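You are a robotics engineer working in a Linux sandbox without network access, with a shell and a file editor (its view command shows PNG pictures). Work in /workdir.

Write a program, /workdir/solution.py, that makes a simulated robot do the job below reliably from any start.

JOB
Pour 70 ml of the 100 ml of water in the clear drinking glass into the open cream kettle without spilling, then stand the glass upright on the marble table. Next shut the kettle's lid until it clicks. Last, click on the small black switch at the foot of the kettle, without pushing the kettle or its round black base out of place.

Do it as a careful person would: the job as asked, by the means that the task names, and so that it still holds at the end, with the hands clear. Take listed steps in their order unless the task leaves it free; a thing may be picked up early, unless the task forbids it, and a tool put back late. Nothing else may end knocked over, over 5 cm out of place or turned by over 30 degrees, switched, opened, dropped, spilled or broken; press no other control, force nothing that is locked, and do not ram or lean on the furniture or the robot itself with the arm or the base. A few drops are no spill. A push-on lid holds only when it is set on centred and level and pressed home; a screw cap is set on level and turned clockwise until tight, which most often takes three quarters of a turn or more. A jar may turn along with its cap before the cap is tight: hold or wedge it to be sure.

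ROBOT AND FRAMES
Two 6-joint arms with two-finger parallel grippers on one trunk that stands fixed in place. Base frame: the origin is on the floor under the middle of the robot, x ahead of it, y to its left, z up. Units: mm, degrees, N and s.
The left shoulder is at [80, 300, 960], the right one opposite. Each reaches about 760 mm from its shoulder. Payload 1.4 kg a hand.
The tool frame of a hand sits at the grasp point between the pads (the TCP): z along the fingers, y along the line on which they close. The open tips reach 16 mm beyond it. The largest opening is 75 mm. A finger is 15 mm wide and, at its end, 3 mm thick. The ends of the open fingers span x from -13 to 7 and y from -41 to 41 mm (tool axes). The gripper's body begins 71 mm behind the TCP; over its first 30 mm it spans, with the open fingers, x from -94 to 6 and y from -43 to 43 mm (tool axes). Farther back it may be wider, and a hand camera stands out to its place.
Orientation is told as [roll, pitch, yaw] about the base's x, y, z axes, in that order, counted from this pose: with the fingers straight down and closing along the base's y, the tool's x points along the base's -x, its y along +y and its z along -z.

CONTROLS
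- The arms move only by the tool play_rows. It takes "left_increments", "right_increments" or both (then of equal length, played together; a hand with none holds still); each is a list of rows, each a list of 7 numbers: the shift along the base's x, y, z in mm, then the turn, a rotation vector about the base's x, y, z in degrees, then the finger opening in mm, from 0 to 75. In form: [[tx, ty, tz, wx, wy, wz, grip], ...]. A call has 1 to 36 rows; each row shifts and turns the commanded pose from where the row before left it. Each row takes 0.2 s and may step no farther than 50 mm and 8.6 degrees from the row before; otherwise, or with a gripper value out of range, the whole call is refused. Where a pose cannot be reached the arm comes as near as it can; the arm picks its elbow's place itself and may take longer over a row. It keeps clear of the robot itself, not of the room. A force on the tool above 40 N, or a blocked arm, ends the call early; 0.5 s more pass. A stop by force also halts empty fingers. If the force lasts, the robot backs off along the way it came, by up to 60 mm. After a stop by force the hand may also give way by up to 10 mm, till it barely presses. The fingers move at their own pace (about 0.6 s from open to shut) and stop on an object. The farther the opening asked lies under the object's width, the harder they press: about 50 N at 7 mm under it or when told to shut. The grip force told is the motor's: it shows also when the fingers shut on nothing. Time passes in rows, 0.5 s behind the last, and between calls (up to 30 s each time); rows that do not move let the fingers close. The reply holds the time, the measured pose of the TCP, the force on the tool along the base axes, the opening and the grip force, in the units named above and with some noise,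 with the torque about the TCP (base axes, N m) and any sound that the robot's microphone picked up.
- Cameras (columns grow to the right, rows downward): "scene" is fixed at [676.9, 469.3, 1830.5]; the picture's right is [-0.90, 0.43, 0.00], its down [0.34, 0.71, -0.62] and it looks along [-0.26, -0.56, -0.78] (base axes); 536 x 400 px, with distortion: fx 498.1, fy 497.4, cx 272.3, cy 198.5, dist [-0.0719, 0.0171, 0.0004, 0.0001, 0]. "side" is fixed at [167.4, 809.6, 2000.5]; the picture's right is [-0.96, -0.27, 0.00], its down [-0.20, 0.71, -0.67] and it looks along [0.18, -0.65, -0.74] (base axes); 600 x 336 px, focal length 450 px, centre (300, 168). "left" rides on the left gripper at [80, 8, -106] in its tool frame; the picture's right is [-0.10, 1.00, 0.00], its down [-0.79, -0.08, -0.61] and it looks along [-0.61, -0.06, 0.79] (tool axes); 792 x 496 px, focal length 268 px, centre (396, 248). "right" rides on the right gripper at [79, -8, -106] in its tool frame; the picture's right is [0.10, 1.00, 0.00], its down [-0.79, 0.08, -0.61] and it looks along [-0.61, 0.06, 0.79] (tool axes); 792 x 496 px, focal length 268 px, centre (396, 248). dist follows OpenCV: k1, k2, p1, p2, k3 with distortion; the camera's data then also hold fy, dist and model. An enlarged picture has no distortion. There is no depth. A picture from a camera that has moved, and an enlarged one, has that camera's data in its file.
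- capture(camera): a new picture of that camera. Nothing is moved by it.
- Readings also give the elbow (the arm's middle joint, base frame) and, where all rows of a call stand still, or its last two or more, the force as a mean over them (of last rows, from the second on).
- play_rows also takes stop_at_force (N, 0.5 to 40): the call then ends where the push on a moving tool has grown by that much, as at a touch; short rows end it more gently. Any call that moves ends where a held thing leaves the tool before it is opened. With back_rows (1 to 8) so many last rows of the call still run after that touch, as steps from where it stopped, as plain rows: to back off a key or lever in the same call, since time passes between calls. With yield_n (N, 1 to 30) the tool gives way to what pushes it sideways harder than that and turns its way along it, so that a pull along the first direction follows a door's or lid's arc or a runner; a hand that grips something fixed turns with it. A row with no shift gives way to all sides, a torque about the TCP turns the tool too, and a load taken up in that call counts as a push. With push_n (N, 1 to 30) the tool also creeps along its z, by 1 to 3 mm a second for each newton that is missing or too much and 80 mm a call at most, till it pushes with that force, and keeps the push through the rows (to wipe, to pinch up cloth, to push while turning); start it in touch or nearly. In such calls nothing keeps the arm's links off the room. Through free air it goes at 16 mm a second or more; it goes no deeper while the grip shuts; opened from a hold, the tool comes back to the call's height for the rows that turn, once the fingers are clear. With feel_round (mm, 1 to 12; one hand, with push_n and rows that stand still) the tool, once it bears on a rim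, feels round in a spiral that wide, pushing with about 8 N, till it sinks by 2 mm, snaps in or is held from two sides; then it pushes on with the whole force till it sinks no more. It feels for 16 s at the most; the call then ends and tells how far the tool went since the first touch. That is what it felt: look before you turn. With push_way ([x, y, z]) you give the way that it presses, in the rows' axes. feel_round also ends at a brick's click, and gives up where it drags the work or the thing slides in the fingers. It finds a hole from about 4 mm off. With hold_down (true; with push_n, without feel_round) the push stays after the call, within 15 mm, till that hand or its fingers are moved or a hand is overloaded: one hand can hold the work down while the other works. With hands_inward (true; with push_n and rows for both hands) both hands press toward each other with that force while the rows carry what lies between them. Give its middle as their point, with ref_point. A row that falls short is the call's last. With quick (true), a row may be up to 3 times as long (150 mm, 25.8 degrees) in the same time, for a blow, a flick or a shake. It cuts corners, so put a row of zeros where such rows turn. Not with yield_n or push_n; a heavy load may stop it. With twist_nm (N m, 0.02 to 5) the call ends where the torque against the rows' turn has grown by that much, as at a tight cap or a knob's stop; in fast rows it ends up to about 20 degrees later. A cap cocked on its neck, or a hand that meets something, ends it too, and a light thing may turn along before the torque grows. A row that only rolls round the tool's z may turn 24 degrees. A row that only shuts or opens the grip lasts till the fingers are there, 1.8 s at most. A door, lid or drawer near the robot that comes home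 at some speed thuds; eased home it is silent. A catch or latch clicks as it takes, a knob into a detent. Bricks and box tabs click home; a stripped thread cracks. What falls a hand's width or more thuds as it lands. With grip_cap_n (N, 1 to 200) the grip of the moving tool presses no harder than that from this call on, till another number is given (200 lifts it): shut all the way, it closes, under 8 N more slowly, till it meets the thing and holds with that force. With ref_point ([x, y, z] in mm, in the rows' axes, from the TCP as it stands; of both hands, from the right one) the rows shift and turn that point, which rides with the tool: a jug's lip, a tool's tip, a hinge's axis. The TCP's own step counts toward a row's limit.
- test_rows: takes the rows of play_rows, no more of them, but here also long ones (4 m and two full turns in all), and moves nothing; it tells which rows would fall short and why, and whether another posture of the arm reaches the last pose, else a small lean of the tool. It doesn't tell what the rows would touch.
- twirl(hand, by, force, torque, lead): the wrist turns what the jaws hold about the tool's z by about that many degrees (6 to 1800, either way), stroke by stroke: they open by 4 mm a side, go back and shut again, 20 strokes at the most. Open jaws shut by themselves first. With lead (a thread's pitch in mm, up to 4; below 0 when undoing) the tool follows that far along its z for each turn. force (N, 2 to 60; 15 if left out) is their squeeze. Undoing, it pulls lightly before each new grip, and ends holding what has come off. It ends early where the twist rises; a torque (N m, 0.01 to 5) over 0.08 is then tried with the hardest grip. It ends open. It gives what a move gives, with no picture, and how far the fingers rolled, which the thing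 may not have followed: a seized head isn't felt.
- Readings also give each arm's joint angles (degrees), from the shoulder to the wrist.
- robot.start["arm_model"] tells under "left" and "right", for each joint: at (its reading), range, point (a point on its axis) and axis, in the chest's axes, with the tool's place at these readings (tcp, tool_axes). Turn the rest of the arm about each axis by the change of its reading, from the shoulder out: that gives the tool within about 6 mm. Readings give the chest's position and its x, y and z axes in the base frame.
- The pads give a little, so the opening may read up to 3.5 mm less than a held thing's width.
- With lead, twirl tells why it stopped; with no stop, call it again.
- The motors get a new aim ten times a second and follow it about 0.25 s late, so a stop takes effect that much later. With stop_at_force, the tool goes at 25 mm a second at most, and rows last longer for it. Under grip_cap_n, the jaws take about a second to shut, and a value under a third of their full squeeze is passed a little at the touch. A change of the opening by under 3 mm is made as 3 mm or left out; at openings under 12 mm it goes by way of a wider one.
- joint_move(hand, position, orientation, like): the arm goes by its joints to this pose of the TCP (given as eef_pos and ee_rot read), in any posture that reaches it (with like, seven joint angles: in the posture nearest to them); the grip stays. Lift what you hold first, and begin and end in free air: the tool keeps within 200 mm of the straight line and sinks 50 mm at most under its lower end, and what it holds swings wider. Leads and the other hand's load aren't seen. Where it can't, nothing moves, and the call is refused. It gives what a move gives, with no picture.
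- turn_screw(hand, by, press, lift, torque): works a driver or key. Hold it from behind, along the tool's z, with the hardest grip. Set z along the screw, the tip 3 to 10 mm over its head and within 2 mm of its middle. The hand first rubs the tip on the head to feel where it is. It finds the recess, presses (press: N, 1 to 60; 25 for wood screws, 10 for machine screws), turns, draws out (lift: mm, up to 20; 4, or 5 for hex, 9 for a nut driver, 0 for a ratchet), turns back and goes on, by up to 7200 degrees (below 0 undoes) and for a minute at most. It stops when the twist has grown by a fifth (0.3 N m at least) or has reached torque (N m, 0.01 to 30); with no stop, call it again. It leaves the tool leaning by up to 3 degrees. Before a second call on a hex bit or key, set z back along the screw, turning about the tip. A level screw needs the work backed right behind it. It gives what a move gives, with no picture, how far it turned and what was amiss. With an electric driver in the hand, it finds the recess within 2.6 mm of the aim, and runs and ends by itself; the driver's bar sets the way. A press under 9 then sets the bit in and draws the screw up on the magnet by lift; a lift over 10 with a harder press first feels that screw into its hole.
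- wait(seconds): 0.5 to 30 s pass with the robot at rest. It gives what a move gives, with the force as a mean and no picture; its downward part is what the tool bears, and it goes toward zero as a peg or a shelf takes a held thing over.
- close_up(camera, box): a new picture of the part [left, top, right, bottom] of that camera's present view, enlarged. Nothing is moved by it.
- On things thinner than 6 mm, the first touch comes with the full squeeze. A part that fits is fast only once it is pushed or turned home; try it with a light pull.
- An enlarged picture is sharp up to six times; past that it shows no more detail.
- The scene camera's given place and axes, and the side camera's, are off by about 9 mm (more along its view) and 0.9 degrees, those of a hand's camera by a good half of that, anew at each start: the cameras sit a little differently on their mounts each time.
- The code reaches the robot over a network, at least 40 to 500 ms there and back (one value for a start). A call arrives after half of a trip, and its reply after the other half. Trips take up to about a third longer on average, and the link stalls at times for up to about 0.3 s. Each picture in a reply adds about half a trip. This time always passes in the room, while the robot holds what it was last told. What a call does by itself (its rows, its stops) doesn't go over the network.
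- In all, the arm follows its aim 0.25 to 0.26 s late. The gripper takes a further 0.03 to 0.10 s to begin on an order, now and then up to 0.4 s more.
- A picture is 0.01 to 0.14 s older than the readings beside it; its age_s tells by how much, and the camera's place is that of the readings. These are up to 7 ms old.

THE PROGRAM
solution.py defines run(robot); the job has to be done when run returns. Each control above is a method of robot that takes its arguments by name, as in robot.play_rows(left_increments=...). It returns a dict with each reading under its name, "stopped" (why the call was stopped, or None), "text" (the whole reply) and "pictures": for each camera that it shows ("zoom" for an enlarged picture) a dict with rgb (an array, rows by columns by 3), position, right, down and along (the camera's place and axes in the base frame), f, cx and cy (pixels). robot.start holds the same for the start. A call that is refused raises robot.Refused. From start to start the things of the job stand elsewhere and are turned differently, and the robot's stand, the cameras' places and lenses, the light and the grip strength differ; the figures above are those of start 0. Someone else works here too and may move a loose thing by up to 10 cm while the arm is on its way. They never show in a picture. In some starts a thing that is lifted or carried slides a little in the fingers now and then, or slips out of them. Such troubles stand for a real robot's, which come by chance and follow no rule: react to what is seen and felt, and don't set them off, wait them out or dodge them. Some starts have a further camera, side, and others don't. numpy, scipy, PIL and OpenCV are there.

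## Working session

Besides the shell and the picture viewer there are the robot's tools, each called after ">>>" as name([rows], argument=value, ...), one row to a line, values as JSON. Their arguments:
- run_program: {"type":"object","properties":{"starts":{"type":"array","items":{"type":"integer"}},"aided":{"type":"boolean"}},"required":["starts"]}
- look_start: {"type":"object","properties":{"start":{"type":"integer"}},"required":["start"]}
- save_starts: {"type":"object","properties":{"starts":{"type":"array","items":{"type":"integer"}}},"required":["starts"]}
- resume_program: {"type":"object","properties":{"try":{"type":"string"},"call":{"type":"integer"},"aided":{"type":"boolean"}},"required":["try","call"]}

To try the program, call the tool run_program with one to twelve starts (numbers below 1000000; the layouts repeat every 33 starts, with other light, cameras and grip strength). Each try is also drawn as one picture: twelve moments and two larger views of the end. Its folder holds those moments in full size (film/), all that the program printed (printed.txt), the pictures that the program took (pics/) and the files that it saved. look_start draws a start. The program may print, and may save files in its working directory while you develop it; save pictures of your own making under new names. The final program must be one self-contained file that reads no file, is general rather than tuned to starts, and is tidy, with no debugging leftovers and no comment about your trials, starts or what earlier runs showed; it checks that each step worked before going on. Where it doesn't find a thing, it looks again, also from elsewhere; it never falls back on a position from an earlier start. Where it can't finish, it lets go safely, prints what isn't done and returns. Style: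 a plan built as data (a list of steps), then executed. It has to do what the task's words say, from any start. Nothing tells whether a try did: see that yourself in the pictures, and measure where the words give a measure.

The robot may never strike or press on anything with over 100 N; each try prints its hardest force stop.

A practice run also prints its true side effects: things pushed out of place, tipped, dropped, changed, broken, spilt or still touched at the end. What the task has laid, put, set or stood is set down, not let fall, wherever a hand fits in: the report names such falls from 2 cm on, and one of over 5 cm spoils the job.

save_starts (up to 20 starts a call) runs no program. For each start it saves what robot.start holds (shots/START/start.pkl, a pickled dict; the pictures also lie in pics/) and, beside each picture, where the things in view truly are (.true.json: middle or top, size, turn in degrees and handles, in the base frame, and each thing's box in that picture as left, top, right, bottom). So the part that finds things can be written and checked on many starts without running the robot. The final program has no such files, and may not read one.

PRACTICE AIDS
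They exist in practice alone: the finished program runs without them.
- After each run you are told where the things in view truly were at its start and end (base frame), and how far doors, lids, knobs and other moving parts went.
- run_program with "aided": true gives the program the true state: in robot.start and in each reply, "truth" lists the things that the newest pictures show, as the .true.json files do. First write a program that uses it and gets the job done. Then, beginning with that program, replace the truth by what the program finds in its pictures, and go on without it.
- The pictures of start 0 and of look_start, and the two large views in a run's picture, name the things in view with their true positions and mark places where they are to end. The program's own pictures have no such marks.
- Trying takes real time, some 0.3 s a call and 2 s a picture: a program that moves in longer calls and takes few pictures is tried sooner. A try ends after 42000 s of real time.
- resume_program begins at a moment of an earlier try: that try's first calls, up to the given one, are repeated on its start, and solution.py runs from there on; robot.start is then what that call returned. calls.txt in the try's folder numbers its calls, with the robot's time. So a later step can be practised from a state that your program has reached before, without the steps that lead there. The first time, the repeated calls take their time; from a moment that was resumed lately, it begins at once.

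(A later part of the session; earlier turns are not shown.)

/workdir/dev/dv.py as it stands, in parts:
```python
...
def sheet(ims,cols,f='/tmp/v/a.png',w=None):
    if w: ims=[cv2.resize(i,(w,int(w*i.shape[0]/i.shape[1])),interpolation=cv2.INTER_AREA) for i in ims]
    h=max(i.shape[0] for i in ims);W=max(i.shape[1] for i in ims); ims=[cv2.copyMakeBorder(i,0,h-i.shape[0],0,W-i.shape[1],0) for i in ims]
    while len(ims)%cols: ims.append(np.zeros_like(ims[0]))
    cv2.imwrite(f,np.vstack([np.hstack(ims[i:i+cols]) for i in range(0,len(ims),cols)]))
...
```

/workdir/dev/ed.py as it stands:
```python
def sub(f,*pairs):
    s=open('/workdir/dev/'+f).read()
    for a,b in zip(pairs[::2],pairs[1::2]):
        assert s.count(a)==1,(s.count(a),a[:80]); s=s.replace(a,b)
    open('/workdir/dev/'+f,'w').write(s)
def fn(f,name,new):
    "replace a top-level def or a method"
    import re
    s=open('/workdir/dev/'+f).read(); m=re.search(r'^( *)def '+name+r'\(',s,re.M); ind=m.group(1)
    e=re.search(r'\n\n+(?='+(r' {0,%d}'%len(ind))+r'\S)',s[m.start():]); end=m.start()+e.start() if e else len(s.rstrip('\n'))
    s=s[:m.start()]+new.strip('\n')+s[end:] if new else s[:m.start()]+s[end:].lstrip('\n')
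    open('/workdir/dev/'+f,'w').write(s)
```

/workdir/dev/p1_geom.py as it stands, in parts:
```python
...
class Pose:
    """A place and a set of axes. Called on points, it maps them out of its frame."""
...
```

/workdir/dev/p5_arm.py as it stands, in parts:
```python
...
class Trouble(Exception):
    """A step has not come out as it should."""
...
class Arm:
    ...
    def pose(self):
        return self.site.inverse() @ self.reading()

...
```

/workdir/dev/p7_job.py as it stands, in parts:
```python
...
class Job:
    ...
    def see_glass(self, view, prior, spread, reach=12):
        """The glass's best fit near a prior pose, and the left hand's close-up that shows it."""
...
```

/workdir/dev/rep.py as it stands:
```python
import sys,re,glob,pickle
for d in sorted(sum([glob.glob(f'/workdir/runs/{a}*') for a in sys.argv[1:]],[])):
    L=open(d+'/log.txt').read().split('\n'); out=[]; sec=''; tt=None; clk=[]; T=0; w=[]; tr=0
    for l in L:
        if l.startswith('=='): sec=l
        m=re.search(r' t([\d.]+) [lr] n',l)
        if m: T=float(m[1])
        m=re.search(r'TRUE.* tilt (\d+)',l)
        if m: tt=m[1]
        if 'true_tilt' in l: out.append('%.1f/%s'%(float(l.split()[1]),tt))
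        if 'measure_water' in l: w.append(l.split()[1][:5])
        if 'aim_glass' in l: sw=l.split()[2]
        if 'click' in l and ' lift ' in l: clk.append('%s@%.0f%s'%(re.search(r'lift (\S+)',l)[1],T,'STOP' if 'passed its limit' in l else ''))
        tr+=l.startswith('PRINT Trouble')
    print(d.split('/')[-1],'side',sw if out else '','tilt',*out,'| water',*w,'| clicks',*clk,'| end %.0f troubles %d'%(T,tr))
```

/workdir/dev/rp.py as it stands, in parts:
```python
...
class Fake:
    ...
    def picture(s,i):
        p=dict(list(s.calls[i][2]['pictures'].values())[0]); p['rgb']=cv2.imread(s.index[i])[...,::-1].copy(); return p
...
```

>>> run_program(starts=[101,102,105,108,111,112,117,120,121,122], aided=true)

```text
start 101: the program ran to its end; ended at 233 s after 133 calls; force stops 0; side effects: none; picture: runs/015_start101/film.png
truly, at the start (base frame, mm): table glass middle [627.0, 120.0, 905.0], turned -104.0 degrees; kettle middle [630.0, -63.0, 974.0], turned -90.0 degrees; marble table top [900.0, 200.0, 860.0], turned 90.0 degrees; kettle lid middle [631.0, -85.0, 1132.0], turned to 82.0 degrees (shut 0.0, open 82.0); kettle switch middle [533.0, -87.0, 898.0], turned to 0.0 degrees (shut 0.0, open 14.0); kettle base middle [630.0, -32.0, 871.0], turned -90.0 degrees; toaster browning dial middle [512.0, -430.0, 898.0], turned to 100.0 degrees (shut 0.0, open 250.0); toaster lever middle [621.0, -400.0, 986.0], slid to -0.0 (shut 0.0, open 76.0); toaster middle [652.0, -400.0, 955.0], turned -90.0 degrees; sandwich press plate middle [663.0, 320.0, 953.0], turned to -0.0 degrees (shut 0.0, open 100.0); sandwich press middle [686.0, 320.0, 894.0], turned -90.0 degrees
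truly, at the end (base frame, mm): table glass middle [526.0, 103.0, 905.0], turned -107.0 degrees; kettle middle [630.0, -63.0, 974.0], turned -90.0 degrees; marble table top [900.0, 200.0, 860.0], turned 90.0 degrees; kettle lid middle [631.0, -35.0, 1075.0], turned to -0.0 degrees (shut 0.0, open 82.0); kettle switch middle [534.0, -87.0, 889.0], turned to 14.0 degrees (shut 0.0, open 14.0); kettle base middle [630.0, -32.0, 871.0], turned -90.0 degrees; toaster cancel button middle [515.0, -370.0, 898.0], slid to -0.0 (shut 0.0, open 2.0); toaster browning dial middle [512.0, -430.0, 898.0], turned to 100.0 degrees (shut 0.0, open 250.0); sandwich press switch middle [549.0, 210.0, 888.0], turned to -7.0 degrees (shut -7.0, open 7.0); toaster lever middle [621.0, -400.0, 986.0], slid to -0.0 (shut 0.0, open 76.0); sandwich press plate middle [663.0, 320.0, 953.0], turned to -0.0 degrees (shut 0.0, open 100.0); toaster middle [652.0, -400.0, 955.0], turned -90.0 degrees; sandwich press middle [686.0, 320.0, 894.0], turned -90.0 degrees
truly, parts that move: kettle lid turns from 0 (shut) to 82 (open) degrees: 82 at the start, -0 to 82 on the way, -0 at the end; kettle switch turns from 0 (shut) to 14 (open) degrees: 0 at the start, 0 to 14 on the way, 14 at the end; toaster browning dial turns from 0 (shut) to 250 (open) degrees: 100 at the start, 100 to 100 on the way, 100 at the end; toaster lever slides from 0 (shut) to 76 (open) mm: -0 at the start, -0 to -0 on the way, -0 at the end; sandwich press plate turns from 0 (shut) to 100 (open) degrees: -0 at the start, -0 to -0 on the way, -0 at the end; sandwich press switch turns from -7 (shut) to 7 (open) degrees: -7 at the start, -7 to -7 on the way, -7 at the end; toaster cancel button slides from 0 (shut) to 2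 (open) mm: -0 at the start, -0 to -0 on the way, -0 at the end
Poured 72 ml; 28 ml are left in the glass.
Done: the water is in the kettle, the lid is latched and the switch is on.

start 102: the program ran to its end; ended at 238 s after 131 calls; force stops 0; side effects: none; picture: runs/015_start102/film.png
truly, at the start (base frame, mm): table glass middle [575.0, 121.0, 905.0], turned 168.0 degrees; kettle middle [630.0, -63.0, 974.0], turned -90.0 degrees; marble table top [900.0, 200.0, 860.0], turned 90.0 degrees; kettle lid middle [631.0, -85.0, 1132.0], turned to 82.0 degrees (shut 0.0, open 82.0); kettle switch middle [533.0, -87.0, 898.0], turned to 0.0 degrees (shut 0.0, open 14.0); kettle base middle [630.0, -32.0, 871.0], turned -90.0 degrees; toaster browning dial middle [512.0, -430.0, 898.0], turned to 100.0 degrees (shut 0.0, open 250.0); toaster lever middle [621.0, -400.0, 986.0], slid to -0.0 (shut 0.0, open 76.0); toaster middle [652.0, -400.0, 955.0], turned -90.0 degrees; sandwich press plate middle [663.0, 320.0, 953.0], turned to -0.0 degrees (shut 0.0, open 100.0); sandwich press middle [686.0, 320.0, 894.0], turned -90.0 degrees
truly, at the end (base frame, mm): table glass middle [530.0, 100.0, 905.0], turned 144.0 degrees; kettle middle [630.0, -63.0, 974.0], turned -90.0 degrees; marble table top [900.0, 200.0, 860.0], turned 90.0 degrees; kettle lid middle [631.0, -35.0, 1075.0], turned to -0.0 degrees (shut 0.0, open 82.0); kettle switch middle [535.0, -87.0, 889.0], turned to 14.0 degrees (shut 0.0, open 14.0); kettle base middle [630.0, -32.0, 871.0], turned -90.0 degrees; toaster cancel button middle [515.0, -370.0, 898.0], slid to -0.0 (shut 0.0, open 2.0); toaster browning dial middle [512.0, -430.0, 898.0], turned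 to 100.0 degrees (shut 0.0, open 250.0); sandwich press switch middle [549.0, 210.0, 888.0], turned to -7.0 degrees (shut -7.0, open 7.0); toaster lever middle [621.0, -400.0, 986.0], slid to -0.0 (shut 0.0, open 76.0); sandwich press plate middle [663.0, 320.0, 953.0], turned to -0.0 degrees (shut 0.0, open 100.0); toaster middle [652.0, -400.0, 955.0], turned -90.0 degrees; sandwich press middle [686.0, 320.0, 894.0], turned -90.0 degrees
truly, parts that move: kettle lid turns from 0 (shut) to 82 (open) degrees: 82 at the start, -0 to 82 on the way, -0 at the end; kettle switch turns from 0 (shut) to 14 (open) degrees: 0 at the start, 0 to 14 on the way, 14 at the end; toaster browning dial turns from 0 (shut) to 250 (open) degrees: 100 at the start, 100 to 100 on the way, 100 at the end; toaster lever slides from 0 (shut) to 76 (open) mm: -0 at the start, -0 to -0 on the way, -0 at the end; sandwich press plate turns from 0 (shut) to 100 (open) degrees: -0 at the start, -0 to -0 on the way, -0 at the end; sandwich press switch turns from -7 (shut) to 7 (open) degrees: -7 at the start, -7 to -7 on the way, -7 at the end; toaster cancel button slides from 0 (shut) to 2 (open) mm: -0 at the start, -0 to -0 on the way, -0 at the end
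Poured 70 ml; 31 ml are left in the glass.
Done: the water is in the kettle, the lid is latched and the switch is on.

start 105: the program ran to its end; ended at 209 s after 133 calls; force stops 0; side effects: none; picture: runs/015_start105/film.png
truly, at the start (base frame, mm): table glass middle [623.0, 162.0, 905.0], turned 180.0 degrees; kettle middle [680.0, -13.0, 974.0], turned -90.0 degrees; marble table top [950.0, 250.0, 860.0], turned 90.0 degrees; kettle lid middle [681.0, -35.0, 1132.0], turned to 82.0 degrees (shut 0.0, open 82.0); kettle switch middle [583.0, -37.0, 898.0], turned to 0.0 degrees (shut 0.0, open 14.0); kettle base middle [680.0, 18.0, 871.0], turned -90.0 degrees; toaster lever middle [671.0, -350.0, 986.0], slid to -0.0 (shut 0.0, open 76.0); toaster middle [702.0, -350.0, 955.0], turned -90.0 degrees; sandwich press plate middle [713.0, 370.0, 953.0], turned to -0.0 degrees (shut 0.0, open 100.0); sandwich press middle [736.0, 370.0, 894.0], turned -90.0 degrees
truly, at the end (base frame, mm): table glass middle [581.0, 152.0, 905.0], turned 169.0 degrees; kettle middle [680.0, -13.0, 974.0], turned -90.0 degrees; marble table top [950.0, 250.0, 860.0], turned 90.0 degrees; kettle lid middle [681.0, 15.0, 1075.0], turned to -0.0 degrees (shut 0.0, open 82.0); kettle switch middle [584.0, -37.0, 889.0], turned to 14.0 degrees (shut 0.0, open 14.0); kettle base middle [680.0, 18.0, 871.0], turned -90.0 degrees; toaster cancel button middle [565.0, -320.0, 898.0], slid to -0.0 (shut 0.0, open 2.0); toaster browning dial middle [562.0, -380.0, 898.0], turned to 100.0 degrees (shut 0.0, open 250.0); sandwich press switch middle [599.0, 260.0, 888.0], turned to -7.0 degrees (shut -7.0, open 7.0); toaster lever middle [671.0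, -350.0, 986.0], slid to -0.0 (shut 0.0, open 76.0); toaster middle [702.0, -350.0, 955.0], turned -90.0 degrees; sandwich press plate middle [713.0, 370.0, 953.0], turned to -0.0 degrees (shut 0.0, open 100.0)
truly, parts that move: kettle lid turns from 0 (shut) to 82 (open) degrees: 82 at the start, -0 to 82 on the way, -0 at the end; kettle switch turns from 0 (shut) to 14 (open) degrees: 0 at the start, 0 to 14 on the way, 14 at the end; toaster lever slides from 0 (shut) to 76 (open) mm: -0 at the start, -0 to -0 on the way, -0 at the end; sandwich press plate turns from 0 (shut) to 100 (open) degrees: -0 at the start, -0 to -0 on the way, -0 at the end; toaster cancel button slides from 0 (shut) to 2 (open) mm: -0 at the start, -0 to -0 on the way, -0 at the end; toaster browning dial turns from 0 (shut) to 250 (open) degrees: 100 at the start, 100 to 100 on the way, 100 at the end; sandwich press switch turns from -7 (shut) to 7 (open) degrees: -7 at the start, -7 to -7 on the way, -7 at the end
Poured 70 ml; 30 ml are left in the glass.
Done: the water is in the kettle, the lid is latched and the switch is on.

start 108: the program ran to its end; ended at 208 s after 128 calls; force stops 1, the hardest at 40 N; side effects: none; picture: runs/015_start108/film.png
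truly, at the start (base frame, mm): table glass middle [572.0, 163.0, 905.0], turned 35.0 degrees; kettle middle [630.0, -13.0, 974.0], turned -90.0 degrees; marble table top [900.0, 250.0, 860.0], turned 90.0 degrees; kettle lid middle [631.0, -35.0, 1132.0], turned to 82.0 degrees (shut 0.0, open 82.0); kettle switch middle [533.0, -37.0, 898.0], turned to 0.0 degrees (shut 0.0, open 14.0); kettle base middle [630.0, 18.0, 871.0], turned -90.0 degrees; toaster browning dial middle [512.0, -380.0, 898.0], turned to 100.0 degrees (shut 0.0, open 250.0); sandwich press switch middle [549.0, 260.0, 888.0], turned to -7.0 degrees (shut -7.0, open 7.0); toaster lever middle [621.0, -350.0, 986.0], slid to -0.0 (shut 0.0, open 76.0); toaster middle [652.0, -350.0, 955.0], turned -90.0 degrees; sandwich press plate middle [663.0, 370.0, 953.0], turned to -0.0 degrees (shut 0.0, open 100.0); sandwich press middle [686.0, 370.0, 894.0], turned -90.0 degrees
truly, at the end (base frame, mm): table glass middle [526.0, 153.0, 905.0], turned 25.0 degrees; kettle middle [630.0, -13.0, 974.0], turned -90.0 degrees; marble table top [900.0, 250.0, 860.0], turned 90.0 degrees; kettle lid middle [631.0, 15.0, 1075.0], turned to -0.0 degrees (shut 0.0, open 82.0); kettle switch middle [534.0, -37.0, 889.0], turned to 14.0 degrees (shut 0.0, open 14.0); kettle base middle [630.0, 18.0, 871.0], turned -90.0 degrees; toaster cancel button middle [515.0, -320.0, 898.0], slid to -0.0 (shut 0.0, open 2.0); toaster browning dial middle [512.0, -380.0, 898.0], turned to 100.0 degrees (shut 0.0, open 250.0); sandwich press switch middle [549.0, 260.0, 888.0], turned to -7.0 degrees (shut -7.0, open 7.0); toaster lever middle [621.0, -350.0, 986.0], slid to -0.0 (shut 0.0, open 76.0); toaster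 middle [652.0, -350.0, 955.0], turned -90.0 degrees; sandwich press plate middle [663.0, 370.0, 953.0], turned to -0.0 degrees (shut 0.0, open 100.0); sandwich press middle [686.0, 370.0, 894.0], turned -90.0 degrees
truly, parts that move: kettle lid turns from 0 (shut) to 82 (open) degrees: 82 at the start, -0 to 82 on the way, -0 at the end; kettle switch turns from 0 (shut) to 14 (open) degrees: 0 at the start, 0 to 14 on the way, 14 at the end; toaster browning dial turns from 0 (shut) to 250 (open) degrees: 100 at the start, 100 to 100 on the way, 100 at the end; sandwich press switch turns from -7 (shut) to 7 (open) degrees: -7 at the start, -7 to -7 on the way, -7 at the end; toaster lever slides from 0 (shut) to 76 (open) mm: -0 at the start, -0 to -0 on the way, -0 at the end; sandwich press plate turns from 0 (shut) to 100 (open) degrees: -0 at the start, -0 to -0 on the way, -0 at the end; toaster cancel button slides from 0 (shut) to 2 (open) mm: -0 at the start, -0 to -0 on the way, -0 at the end
Poured 76 ml; 25 ml are left in the glass.
Done: the water is in the kettle, the lid is latched and the switch is on.

start 111: the program ran to its end; ended at 164 s after 99 calls; force stops 0; side effects: none; picture: runs/015_start111/film.png
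truly, at the start (base frame, mm): table glass middle [503.0, 159.0, 905.0], turned -173.0 degrees; kettle middle [630.0, -13.0, 974.0], turned -90.0 degrees; marble table top [900.0, 250.0, 860.0], turned 90.0 degrees; kettle lid middle [631.0, -35.0, 1132.0], turned to 82.0 degrees (shut 0.0, open 82.0); kettle switch middle [533.0, -37.0, 898.0], turned to 0.0 degrees (shut 0.0, open 14.0); kettle base middle [630.0, 18.0, 871.0], turned -90.0 degrees; toaster browning dial middle [512.0, -380.0, 898.0], turned to 100.0 degrees (shut 0.0, open 250.0); toaster lever middle [621.0, -350.0, 986.0], slid to -0.0 (shut 0.0, open 76.0); toaster middle [652.0, -350.0, 955.0], turned -90.0 degrees; sandwich press plate middle [663.0, 370.0, 953.0], turned to -0.0 degrees (shut 0.0, open 100.0); sandwich press middle [686.0, 370.0, 894.0], turned -90.0 degrees
truly, at the end (base frame, mm): table glass middle [524.0, 158.0, 905.0], turned -177.0 degrees; kettle middle [630.0, -13.0, 974.0], turned -90.0 degrees; marble table top [900.0, 250.0, 860.0], turned 90.0 degrees; kettle lid middle [631.0, 15.0, 1075.0], turned to -0.0 degrees (shut 0.0, open 82.0); kettle switch middle [534.0, -37.0, 889.0], turned to 14.0 degrees (shut 0.0, open 14.0); kettle base middle [630.0, 18.0, 871.0], turned -90.0 degrees; toaster cancel button middle [515.0, -320.0, 898.0], slid to -0.0 (shut 0.0, open 2.0); toaster browning dial middle [512.0, -380.0, 898.0], turned to 100.0 degrees (shut 0.0, open 250.0); sandwich press switch middle [549.0, 260.0, 888.0], turned to -7.0 degrees (shut -7.0, open 7.0); toaster lever middle [621.0, -350.0, 986.0], slid to -0.0 (shut 0.0, open 76.0); toaster middle [652.0, -350.0, 955.0], turned -90.0 degrees; sandwich press plate middle [663.0, 370.0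, 953.0], turned to -0.0 degrees (shut 0.0, open 100.0); sandwich press middle [686.0, 370.0, 894.0], turned -90.0 degrees
truly, parts that move: kettle lid turns from 0 (shut) to 82 (open) degrees: 82 at the start, -0 to 82 on the way, -0 at the end; kettle switch turns from 0 (shut) to 14 (open) degrees: 0 at the start, 0 to 14 on the way, 14 at the end; toaster browning dial turns from 0 (shut) to 250 (open) degrees: 100 at the start, 100 to 100 on the way, 100 at the end; toaster lever slides from 0 (shut) to 76 (open) mm: -0 at the start, -0 to -0 on the way, -0 at the end; sandwich press plate turns from 0 (shut) to 100 (open) degrees: -0 at the start, -0 to -0 on the way, -0 at the end; sandwich press switch turns from -7 (shut) to 7 (open) degrees: -7 at the start, -7 to -7 on the way, -7 at the end; toaster cancel button slides from 0 (shut) to 2 (open) mm: -0 at the start, -0 to -0 on the way, -0 at the end
Poured 70 ml; 31 ml are left in the glass.
Done: the water is in the kettle, the lid is latched and the switch is on.

start 112: the program ran to its end; ended at 133 s after 74 calls; force stops 0; side effects: none; picture: runs/015_start112/film.png
truly, at the start (base frame, mm): table glass middle [554.0, 64.0, 905.0], turned 82.0 degrees; kettle middle [630.0, -113.0, 974.0], turned -90.0 degrees; marble table top [900.0, 150.0, 860.0], turned 90.0 degrees; kettle lid middle [631.0, -135.0, 1132.0], turned to 82.0 degrees (shut 0.0, open 82.0); kettle switch middle [533.0, -137.0, 898.0], turned to 0.0 degrees (shut 0.0, open 14.0); kettle base middle [630.0, -82.0, 871.0], turned -90.0 degrees; toaster browning dial middle [512.0, -480.0, 898.0], turned to 100.0 degrees (shut 0.0, open 250.0); sandwich press switch middle [549.0, 160.0,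 888.0], turned to -7.0 degrees (shut -7.0, open 7.0); toaster lever middle [621.0, -450.0, 986.0], slid to -0.0 (shut 0.0, open 76.0); toaster middle [652.0, -450.0, 955.0], turned -90.0 degrees; sandwich press plate middle [663.0, 270.0, 953.0], turned to -0.0 degrees (shut 0.0, open 100.0); sandwich press middle [686.0, 270.0, 894.0], turned -90.0 degrees
truly, at the end (base frame, mm): table glass middle [554.0, 64.0, 905.0], turned 82.0 degrees; kettle middle [630.0, -113.0, 974.0], turned -90.0 degrees; marble table top [900.0, 150.0, 860.0], turned 90.0 degrees; kettle lid middle [631.0, -135.0, 1132.0], turned to 82.0 degrees (shut 0.0, open 82.0); kettle switch middle [533.0, -137.0, 898.0], turned to 0.0 degrees (shut 0.0, open 14.0); kettle base middle [630.0, -82.0, 871.0], turned -90.0 degrees; toaster cancel button middle [515.0, -420.0, 898.0], slid to -0.0 (shut 0.0, open 2.0); toaster browning dial middle [512.0, -480.0, 898.0], turned to 100.0 degrees (shut 0.0, open 250.0); sandwich press switch middle [549.0, 160.0, 888.0], turned to -7.0 degrees (shut -7.0, open 7.0); toaster lever middle [621.0, -450.0, 986.0], slid to -0.0 (shut 0.0, open 76.0); sandwich press plate middle [663.0, 270.0, 953.0], turned to -0.0 degrees (shut 0.0, open 100.0); toaster middle [652.0, -450.0, 955.0], turned -90.0 degrees; sandwich press middle [686.0, 270.0, 894.0], turned -90.0 degrees
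truly, parts that move: kettle lid turns from 0 (shut) to 82 (open) degrees: 82 at the start, 82 to 82 on the way, 82 at the end; kettle switch turns from 0 (shut) to 14 (open) degrees: 0 at the start, 0 to 0 on the way, 0 at the end; toaster browning dial turns from 0 (shut) to 250 (open) degrees: 100 at the start, 100 to 100 on the way, 100 at the end; sandwich press switch turns from -7 (shut) to 7 (open) degrees: -7 at the start, -7 to -7 on the way, -7 at the end; toaster lever slides from 0 (shut) to 76 (open) mm: -0 at the start, -0 to -0 on the way, -0 at the end; sandwich press plate turns from 0 (shut) to 100 (open) degrees: -0 at the start, -0 to -0 on the way, -0 at the end; toaster cancel button slides from 0 (shut) to 2 (open) mm: -0 at the start, -0 to -0 on the way, -0 at the end
Trouble in 'take the glass': the glass is no longer where it stood.
Trouble in 'take the glass': the glass is no longer where it stood.
Trouble in 'take the glass': the glass is no longer where it stood.
Trouble in 'take the glass': the glass is no longer where it stood.
Not done: take the glass; pour the water; stand the glass on the table; check the water; look at the lid and the switch; swing the lid down; press the lid till it clicks; click the switch on.

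start 117: the program ran to its end; ended at 206 s after 127 calls; force stops 0; side effects: none; picture: runs/015_start117/film.png
truly, at the start (base frame, mm): table glass middle [573.0, 59.0, 905.0], turned 173.0 degrees; kettle middle [630.0, -113.0, 974.0], turned -90.0 degrees; marble table top [900.0, 150.0, 860.0], turned 90.0 degrees; kettle lid middle [631.0, -135.0, 1132.0], turned to 82.0 degrees (shut 0.0, open 82.0); kettle switch middle [533.0, -137.0, 898.0], turned to 0.0 degrees (shut 0.0, open 14.0); kettle base middle [630.0, -82.0, 871.0], turned -90.0 degrees; toaster browning dial middle [512.0, -480.0, 898.0], turned to 100.0 degrees (shut 0.0, open 250.0); toaster lever middle [621.0, -450.0, 986.0], slid to -0.0 (shut 0.0, open 76.0); toaster middle [652.0, -450.0, 955.0], turned -90.0 degrees; sandwich press plate middle [663.0, 270.0, 953.0], turned to -0.0 degrees (shut 0.0, open 100.0); sandwich press middle [686.0, 270.0, 894.0], turned -90.0 degrees
truly, at the end (base frame, mm): table glass middle [524.0, 54.0, 905.0], turned 177.0 degrees; kettle middle [630.0, -113.0, 974.0], turned -90.0 degrees; marble table top [900.0, 150.0, 860.0], turned 90.0 degrees; kettle lid middle [631.0, -85.0, 1075.0], turned to -0.0 degrees (shut 0.0, open 82.0); kettle switch middle [534.0, -137.0, 889.0], turned to 14.0 degrees (shut 0.0, open 14.0); kettle base middle [630.0, -82.0, 871.0], turned -90.0 degrees; toaster cancel button middle [515.0, -420.0, 898.0], slid to -0.0 (shut 0.0, open 2.0); toaster browning dial middle [512.0, -480.0, 898.0], turned to 100.0 degrees (shut 0.0, open 250.0); sandwich press switch middle [549.0, 160.0, 888.0], turned to -7.0 degrees (shut -7.0, open 7.0); toaster lever middle [621.0, -450.0,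 986.0], slid to -0.0 (shut 0.0, open 76.0); sandwich press plate middle [663.0, 270.0, 953.0], turned to -0.0 degrees (shut 0.0, open 100.0); toaster middle [652.0, -450.0, 955.0], turned -90.0 degrees; sandwich press middle [686.0, 270.0, 894.0], turned -90.0 degrees
truly, parts that move: kettle lid turns from 0 (shut) to 82 (open) degrees: 82 at the start, -0 to 82 on the way, -0 at the end; kettle switch turns from 0 (shut) to 14 (open) degrees: 0 at the start, 0 to 14 on the way, 14 at the end; toaster browning dial turns from 0 (shut) to 250 (open) degrees: 100 at the start, 100 to 100 on the way, 100 at the end; toaster lever slides from 0 (shut) to 76 (open) mm: -0 at the start, -0 to -0 on the way, -0 at the end; sandwich press plate turns from 0 (shut) to 100 (open) degrees: -0 at the start, -0 to -0 on the way, -0 at the end; sandwich press switch turns from -7 (shut) to 7 (open) degrees: -7 at the start, -7 to -7 on the way, -7 at the end; toaster cancel button slides from 0 (shut) to 2 (open) mm: -0 at the start, -0 to -0 on the way, -0 at the end
Poured 71 ml; 29 ml are left in the glass.
Done: the water is in the kettle, the lid is latched and the switch is on.

start 120: the program ran to its end; ended at 240 s after 132 calls; force stops 0; side effects: none; picture: runs/015_start120/film.png
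truly, at the start (base frame, mm): table glass middle [507.0, 115.0, 905.0], turned 69.0 degrees; kettle middle [580.0, -63.0, 974.0], turned -90.0 degrees; marble table top [850.0, 200.0, 860.0], turned 90.0 degrees; kettle lid middle [581.0, -85.0, 1132.0], turned to 82.0 degrees (shut 0.0, open 82.0); kettle switch middle [483.0, -87.0, 898.0], turned to 0.0 degrees (shut 0.0, open 14.0); kettle base middle [580.0, -32.0, 871.0], turned -90.0 degrees; toaster browning dial middle [462.0, -430.0, 898.0], turned to 100.0 degrees (shut 0.0, open 250.0); sandwich press switch middle [499.0, 210.0, 888.0], turned to -7.0 degrees (shut -7.0, open 7.0); toaster lever middle [571.0, -400.0, 986.0], slid to -0.0 (shut 0.0, open 76.0); sandwich press plate middle [613.0, 320.0, 953.0], turned to -0.0 degrees (shut 0.0, open 100.0); toaster middle [602.0, -400.0, 955.0], turned -90.0 degrees; sandwich press middle [636.0, 320.0, 894.0], turned -90.0 degrees
truly, at the end (base frame, mm): table glass middle [463.0, 103.0, 905.0], turned 51.0 degrees; kettle middle [580.0, -63.0, 974.0], turned -90.0 degrees; marble table top [850.0, 200.0, 860.0], turned 90.0 degrees; kettle lid middle [581.0, -35.0, 1075.0], turned to -0.0 degrees (shut 0.0, open 82.0); kettle switch middle [484.0, -87.0, 889.0], turned to 14.0 degrees (shut 0.0, open 14.0); kettle base middle [580.0, -32.0, 871.0], turned -90.0 degrees; toaster cancel button middle [465.0, -370.0, 898.0], slid to -0.0 (shut 0.0, open 2.0); toaster browning dial middle [462.0, -430.0, 898.0], turned to 100.0 degrees (shut 0.0, open 250.0); sandwich press switch middle [499.0, 210.0, 888.0], turned to -7.0 degrees (shut -7.0, open 7.0); toaster lever middle [571.0, -400.0, 986.0], slid to -0.0 (shut 0.0, open 76.0); sandwich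 press plate middle [613.0, 320.0, 953.0], turned to -0.0 degrees (shut 0.0, open 100.0); toaster middle [602.0, -400.0, 955.0], turned -90.0 degrees; sandwich press middle [636.0, 320.0, 894.0], turned -90.0 degrees
truly, parts that move: kettle lid turns from 0 (shut) to 82 (open) degrees: 82 at the start, -0 to 82 on the way, -0 at the end; kettle switch turns from 0 (shut) to 14 (open) degrees: 0 at the start, 0 to 14 on the way, 14 at the end; toaster browning dial turns from 0 (shut) to 250 (open) degrees: 100 at the start, 100 to 100 on the way, 100 at the end; sandwich press switch turns from -7 (shut) to 7 (open) degrees: -7 at the start, -7 to -7 on the way, -7 at the end; toaster lever slides from 0 (shut) to 76 (open) mm: -0 at the start, -0 to -0 on the way, -0 at the end; sandwich press plate turns from 0 (shut) to 100 (open) degrees: -0 at the start, -0 to -0 on the way, -0 at the end; toaster cancel button slides from 0 (shut) to 2 (open) mm: -0 at the start, -0 to -0 on the way, -0 at the end
Poured 74 ml; 26 ml are left in the glass.
Done: the water is in the kettle, the lid is latched and the switch is on.

start 121: the program ran to its end; ended at 207 s after 127 calls; force stops 0; side effects: none; picture: runs/015_start121/film.png
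truly, at the start (base frame, mm): table glass middle [513.0, 172.0, 905.0], turned 101.0 degrees; kettle middle [580.0, -13.0, 974.0], turned -90.0 degrees; marble table top [850.0, 250.0, 860.0], turned 90.0 degrees; kettle lid middle [581.0, -35.0, 1132.0], turned to 82.0 degrees (shut 0.0, open 82.0); kettle switch middle [483.0, -37.0, 898.0], turned to 0.0 degrees (shut 0.0, open 14.0); kettle base middle [580.0, 18.0, 871.0], turned -90.0 degrees; toaster lever middle [571.0, -350.0, 986.0], slid to -0.0 (shut 0.0, open 76.0); toaster middle [602.0, -350.0, 955.0], turned -90.0 degrees; sandwich press plate middle [613.0, 370.0, 953.0], turned to -0.0 degrees (shut 0.0, open 100.0); sandwich press middle [636.0, 370.0, 894.0], turned -90.0 degrees
truly, at the end (base frame, mm): table glass middle [465.0, 157.0, 905.0], turned 72.0 degrees; kettle middle [580.0, -13.0, 974.0], turned -90.0 degrees; marble table top [850.0, 250.0, 860.0], turned 90.0 degrees; kettle lid middle [581.0, 15.0, 1075.0], turned to -0.0 degrees (shut 0.0, open 82.0); kettle switch middle [484.0, -37.0, 889.0], turned to 14.0 degrees (shut 0.0, open 14.0); kettle base middle [580.0, 18.0, 871.0], turned -90.0 degrees; toaster cancel button middle [465.0, -320.0, 898.0], slid to -0.0 (shut 0.0, open 2.0); toaster browning dial middle [462.0, -380.0, 898.0], turned to 100.0 degrees (shut 0.0, open 250.0); sandwich press switch middle [499.0, 260.0, 888.0], turned to -7.0 degrees (shut -7.0, open 7.0); toaster lever middle [571.0, -350.0, 986.0], slid to -0.0 (shut 0.0, open 76.0); toaster middle [602.0, -350.0, 955.0], turned -90.0 degrees; sandwich press plate middle [613.0, 370.0, 953.0], turned to -0.0 degrees (shut 0.0, open 100.0); sandwich press middle [636.0, 370.0, 894.0], turned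 -90.0 degrees
truly, parts that move: kettle lid turns from 0 (shut) to 82 (open) degrees: 82 at the start, -0 to 82 on the way, -0 at the end; kettle switch turns from 0 (shut) to 14 (open) degrees: 0 at the start, 0 to 14 on the way, 14 at the end; toaster lever slides from 0 (shut) to 76 (open) mm: -0 at the start, -0 to -0 on the way, -0 at the end; sandwich press plate turns from 0 (shut) to 100 (open) degrees: -0 at the start, -0 to -0 on the way, -0 at the end; sandwich press switch turns from -7 (shut) to 7 (open) degrees: -7 at the start, -7 to -7 on the way, -7 at the end; toaster cancel button slides from 0 (shut) to 2 (open) mm: -0 at the start, -0 to -0 on the way, -0 at the end; toaster browning dial turns from 0 (shut) to 250 (open) degrees: 100 at the start, 100 to 100 on the way, 100 at the end
Poured 68 ml; 32 ml are left in the glass.
Done: the water is in the kettle, the lid is latched and the switch is on.

start 122: the program ran to its end; ended at 235 s after 132 calls; force stops 0; side effects: none; picture: runs/015_start122/film.png
truly, at the start (base frame, mm): table glass middle [595.0, 156.0, 905.0], turned -175.0 degrees; kettle middle [630.0, -13.0, 974.0], turned -90.0 degrees; marble table top [900.0, 250.0, 860.0], turned 90.0 degrees; kettle lid middle [631.0, -35.0, 1132.0], turned to 82.0 degrees (shut 0.0, open 82.0); kettle switch middle [533.0, -37.0, 898.0], turned to 0.0 degrees (shut 0.0, open 14.0); kettle base middle [630.0, 18.0, 871.0], turned -90.0 degrees; toaster browning dial middle [512.0, -380.0, 898.0], turned to 100.0 degrees (shut 0.0, open 250.0); sandwich press switch middle [549.0, 260.0, 888.0], turned to -7.0 degrees (shut -7.0, open 7.0); toaster lever middle [621.0, -350.0, 986.0], slid to -0.0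 (shut 0.0, open 76.0); toaster middle [652.0, -350.0, 955.0], turned -90.0 degrees; sandwich press plate middle [663.0, 370.0, 953.0], turned to -0.0 degrees (shut 0.0, open 100.0); sandwich press middle [686.0, 370.0, 894.0], turned -90.0 degrees
truly, at the end (base frame, mm): table glass middle [529.0, 154.0, 905.0], turned 180.0 degrees; kettle middle [630.0, -13.0, 974.0], turned -90.0 degrees; marble table top [900.0, 250.0, 860.0], turned 90.0 degrees; kettle lid middle [631.0, 15.0, 1075.0], turned to -0.0 degrees (shut 0.0, open 82.0); kettle switch middle [535.0, -37.0, 889.0], turned to 14.0 degrees (shut 0.0, open 14.0); kettle base middle [630.0, 18.0, 871.0], turned -90.0 degrees; toaster cancel button middle [515.0, -320.0, 898.0], slid to -0.0 (shut 0.0, open 2.0); toaster browning dial middle [512.0, -380.0, 898.0], turned to 100.0 degrees (shut 0.0, open 250.0); sandwich press switch middle [549.0, 260.0, 888.0], turned to -7.0 degrees (shut -7.0, open 7.0); toaster lever middle [621.0, -350.0, 986.0], slid to -0.0 (shut 0.0, open 76.0); toaster middle [652.0, -350.0, 955.0], turned -90.0 degrees; sandwich press plate middle [663.0, 370.0, 953.0], turned to -0.0 degrees (shut 0.0, open 100.0); sandwich press middle [686.0, 370.0, 894.0], turned -90.0 degrees
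truly, parts that move: kettle lid turns from 0 (shut) to 82 (open) degrees: 82 at the start, -0 to 82 on the way, -0 at the end; kettle switch turns from 0 (shut) to 14 (open) degrees: 0 at the start, 0 to 14 on the way, 14 at the end; toaster browning dial turns from 0 (shut) to 250 (open) degrees: 100 at the start, 100 to 100 on the way, 100 at the end; sandwich press switch turns from -7 (shut) to 7 (open) degrees: -7 at the start, -7 to -7 on the way, -7 at the end; toaster lever slides from 0 (shut) to 76 (open) mm: -0 at the start, -0 to -0 on the way, -0 at the end; sandwich press plate turns from 0 (shut) to 100 (open) degrees: -0 at the start, -0 to -0 on the way, -0 at the end; toaster cancel button slides from 0 (shut) to 2 (open) mm: -0 at the start, -0 to -0 on the way, -0 at the end
Poured 73 ml; 28 ml are left in the glass.
Done: the water is in the kettle, the lid is latched and the switch is on.
```

```bash
cd /workdir/dev; python3 rep.py 015; cd ../runs; awk '/== take the glass/{f=1} f' 015_start112/log.txt | grep -v square_to | cut -c1-175 | head -16; grep -B1 "no longer" 015_start112/log.txt | grep fit_glass | cut -c1-150
```

```text
015_start101 side 70 tilt 68.7/69 72.5/73 | water 101.4 100.1 28.46 | clicks -11.0@178 -2.5@212 | end 233 troubles 0
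015_start102 side 70 tilt 71.3/71 73.1/73 | water 100.1 100.6 30.90 | clicks -11.0@176 -6.5@215 | end 238 troubles 0
015_start105 side 70 tilt 70.0/71 72.6/74 | water 100.6 100.6 30.20 | clicks -7.5@156 -4.5@188 | end 209 troubles 0
015_start108 side 70 tilt 68.9/71 73.2/74 | water 100.1 100.6 25.01 | clicks -11.0@158 0.0@188STOP | end 208 troubles 0
015_start111 side 70 tilt 69.0/70 72.7/74 | water 100.6 30.55 | clicks -7.5@117 -2.5@144 | end 164 troubles 0
015_start112 side  tilt | water 100.6 100.6 100.6 100.6 | clicks | end 132 troubles 4
015_start117 side 75 tilt 69.9/71 72.7/74 | water 100.1 100.6 29.16 | clicks -14.5@158 -2.5@186 | end 206 troubles 0
015_start120 side 70 tilt 69.5/71 72.6/74 | water 94.33 100.1 25.70 | clicks -11.0@184 -4.5@217 | end 239 troubles 0
015_start121 side 70 tilt 72.0/71 72.2/72 72.4/72 | water 100.6 100.6 32.30 | clicks -11.0@155 -4.5@187 | end 207 troubles 0
015_start122 side 70 tilt 68.6/70 72.8/74 | water 100.1 100.6 27.77 | clicks -14.5@175 -6.5@213 | end 235 troubles 0
== take the glass
      choose_route leave [0. 0. 0.] arrive [0. 0. 0.] to [-137.2  146.5   29.9] room 22 (1.1s)
  #13 t22.7 l n7 at [-135.4  145.2   32.5] miss [ 1.8 -1.3  2.5 -0.3 -0.4  0.2] lift 0.0 open 74.7 F [0.2 0.4 2.3]  
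  #14 capture left TRUE glass [-76. 146.  45.] tilt 0
      fit_site 0.90 n343 cam moves [-0.7  7.3 -7.3] turn [0.8 2.2 0.2] (1.0s)
  #15 close_up left TRUE glass [-76. 146.  45.] tilt 0
      fit_glass 0.82 n91 centre [-72.5 147.4  47.2] lean 0.2 moved [ 4.7  1.1  2.2  0.2 -0.   1.5] (0.2s)
      eased by 0 (0.0s)
  #16 t26.0 l n2 at [-134.7  148.9   23.2] miss [-2.6  1.5 -6.6  0.5  0.5 -0.5] lift 0.0 open 74.7 F [-1.5 -0.7 -2.3]  
  #17 t27.2 l n1 at [-132.7  147.3   31.8] miss [-0.1 -0.3  1.8  0.  -0.1  0.3] lift 0.0 open 74.7 F [ 0.   0.7 -2.7]  
  #18 t29.3 l n6 at [-73.2 146.6  33. ] miss [-0.5 -1.   5.  -0.4 -0.2  0.4] lift 0.0 open 74.7 F [-3.3  1.7  1.3]  
  #19 t30.5 l n1 at [-72.2 147.4  26.5] miss [ 0.2 -0.1 -1.5  0.1  0.1 -0.2] lift 0.0 open 74.7 F [-2.9  1.   2.2]  
  #20 capture left TRUE glass [-76. 146.  45.] tilt 0
  #21 close_up left TRUE glass [-76. 146.  45.] tilt 0
      fit_glass 0.00 n0 centre [ 0.  0. 45.] lean 0.0 moved [  72.4 -147.5    0.     0.     0.     0. ] (0.0s)
PRINT Trouble in 'take the glass': the glass is no longer where it stood.
      fit_glass 0.00 n0 centre [ 0.  0. 45.] lean 0.0 moved [  72.4 -147.5    0.     0.     0.     0. ] (0.0s)
      fit_glass 0.00 n0 centre [ 0.  0. 45.] lean 0.0 moved [  74.7 -148.5    0.     0.     0.     0. ] (0.0s)
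      fit_glass 0.00 n0 centre [ 0.  0. 45.] lean 0.0 moved [  77.3 -149.3    0.     0.     0.     0. ] (0.0s)
      fit_glass 0.00 n0 centre [ 0.  0. 45.] lean 0.0 moved [  77.1 -148.9    0.     0.     0.     0. ] (0.0s)
```

```bash
cd /workdir/dev; export OPENBLAS_NUM_THREADS=1; cat > t_v.py <<'E'
from rp import *
ims=[]
for run,i in [('015_start112',15),('015_start112',20),('015_start111',None)]:
    F=Fake(run)
    if i is None:
        import re
        L=open(F.dir+'/log.txt').read().split('== take the glass')[1]; i=int(re.findall(r'#(\d+) capture',L)[1]); ims.append(F.picture(i-4 if F.calls[i-4][0]=='close_up' else i+1)['rgb'][::-1,::-1,::-1].copy())
    ims.append(F.picture(i)['rgb'][::-1,::-1,::-1].copy())
sheet(ims,2,w=600)
E
python3 t_v.py; cd ../runs; for d in 01[345]_*; do awk '/== take the glass/{f=1} /== pour/{f=0} f' $d/log.txt | grep fit_glass | tail -1 | awk '{printf "%s/%s ", $2,$3}'; done
```

```text
0.88/n80 0.63/n79 0.81/n48 0.75/n60 0.60/n58 0.75/n72 0.62/n58 0.88/n71 0.87/n80 0.64/n83 0.72/n76 0.64/n57 0.92/n56 0.90/n48 0.76/n60 0.82/n53 0.76/n98 0.00/n0 0.78/n60 0.89/n61 0.87/n59 0.75/n53 
```

View /tmp/v/a.png

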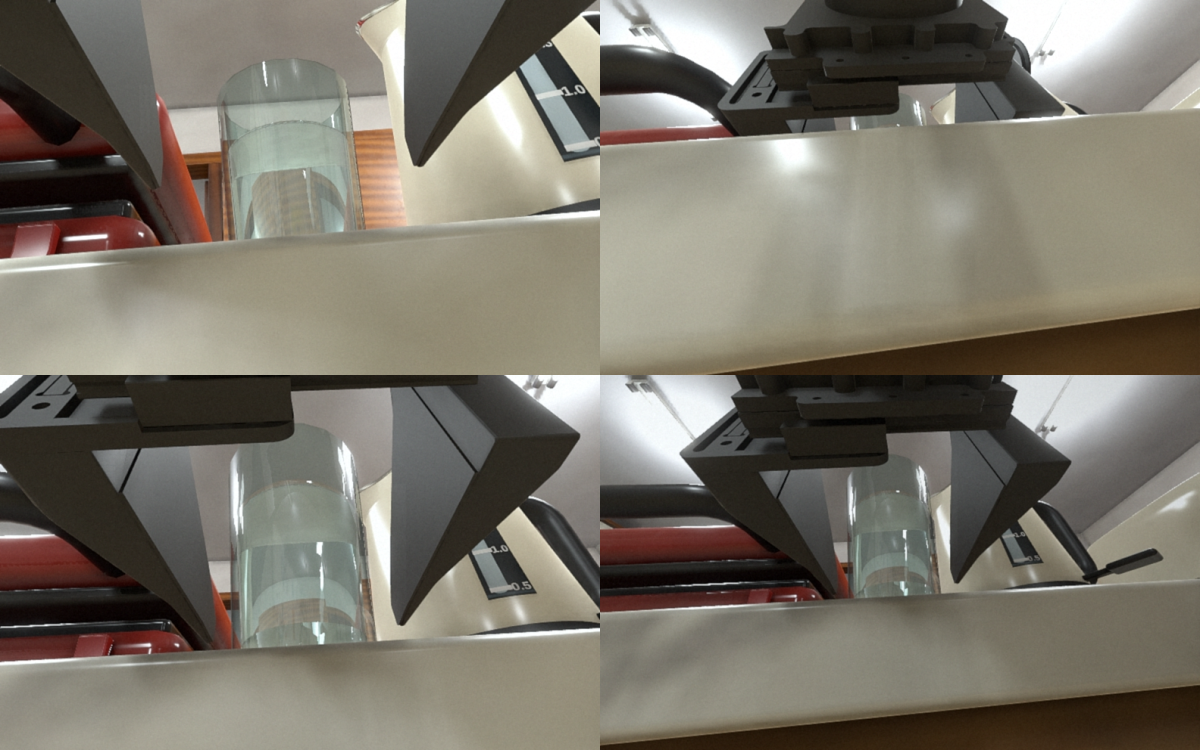

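```bash
cd /workdir/dev; export OPENBLAS_NUM_THREADS=1; python3 - <<'E'
from ed import *
fn('p7_job.py','confirm_glass','''
def confirm_glass(job, view, spread, reach):
    """See that the glass still stands at its place, correct that, and tell by how much.

    The hand's camera may hang so close under the table's edge that this hides the glass.
    """
    glass, _ = job.see_glass(view, Pose(job.glass), spread, reach)
    if glass.count < 40:
        return 0
    if glass.score < 0.45:
        raise Trouble("the glass is no longer where it stood")
    shift = glass.pose.place - job.glass
    job.glass = glass.pose.place * [1, 1, 0]
    return np.linalg.norm(shift)
''')
E
cd ../runs; for d in 01[45]_*; do echo -n "${d:9} "; awk '/== take the glass/{f=1} f' $d/log.txt | grep "squared held" | sed 's/.*held \[\([^]]*\)\].*/\1/' | awk '{printf "(%.0f %.0f %.0f) ", $1,$2,$3}'; awk '/== take the glass/{f=1} /== check the water/{f=0} f' $d/log.txt | grep -o "open 5[0-9.]*" | uniq | tr -d 'open\n'; echo; done; grep -h "passed its limit" -B4 015_start108/log.txt | grep " r n" | cut -c1-130
```

```text
71 (28 -0 -1) (30 -1 -5) (30 -1 -3) (30 -1 -5)  51.1
73 (27 0 14) (26 -2 9) (26 -1 9) (23 -3 14)  53.1 52.8
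74 (25 2 0) (26 1 -3) (26 1 -2) (26 1 -3)  51.0
86 (26 -0 4) (24 1 2) (20 -0 2) (8 -0 3)  50.7 50.0
93 (29 -1 2) (27 -1 2) (26 -1 2) (27 -1 1)  51.4 51.2 51.0 50.9 50.6
97 (30 -1 3) (28 -1 -0) (28 -1 2) (28 -0 -0)  52.4
101 (27 -0 2) (25 -1 3) (25 -1 3) (22 -0 4)  50.8 50.0
102 (26 -1 2) (26 -1 3) (26 -1 3) (20 -0 2)  51.1 50.7 50.6
105 (28 0 2) (30 -0 1) (29 -0 3) (30 0 0)  53.0 52.9 52.8
108 (27 2 4) (29 1 4) (29 1 6) (29 1 5)  53.7 53.2 52.9
111 (28 1 3) (24 -2 5) (23 -3 6) (23 -2 3)  52.3 51.9 50.7 50.3
112 
117 (27 -2 1) (25 -1 5) (25 -1 6) (25 -0 4)  50.8 50.5
120 (27 1 3) (29 -0 8) (29 -1 10) (14 -1 19)  53.4
121 (28 -1 4) (25 -1 12) (22 -4 22) (22 -3 18)  50.8 50.2
122 (28 0 3) (32 -2 3) (22 -0 4) (15 0 1)  51.8 50.4 50.3
  #115 t185.8 r n4 at [-104.8  -60.    54.9] miss [-0.1 -0.3  1.1 -0.1 -0.  -0.2] lift -2.5 open 0.0 F [-0.1 -0.3  4.7]  
  #117 t187.9 r n4 at [-106.3  -60.7   48.8] miss [0. 0. 0. 0. 0. 0.] lift 0.0 open 0.0 F [ 1.7  1.  -0.4] stopped in row 4 (right
```

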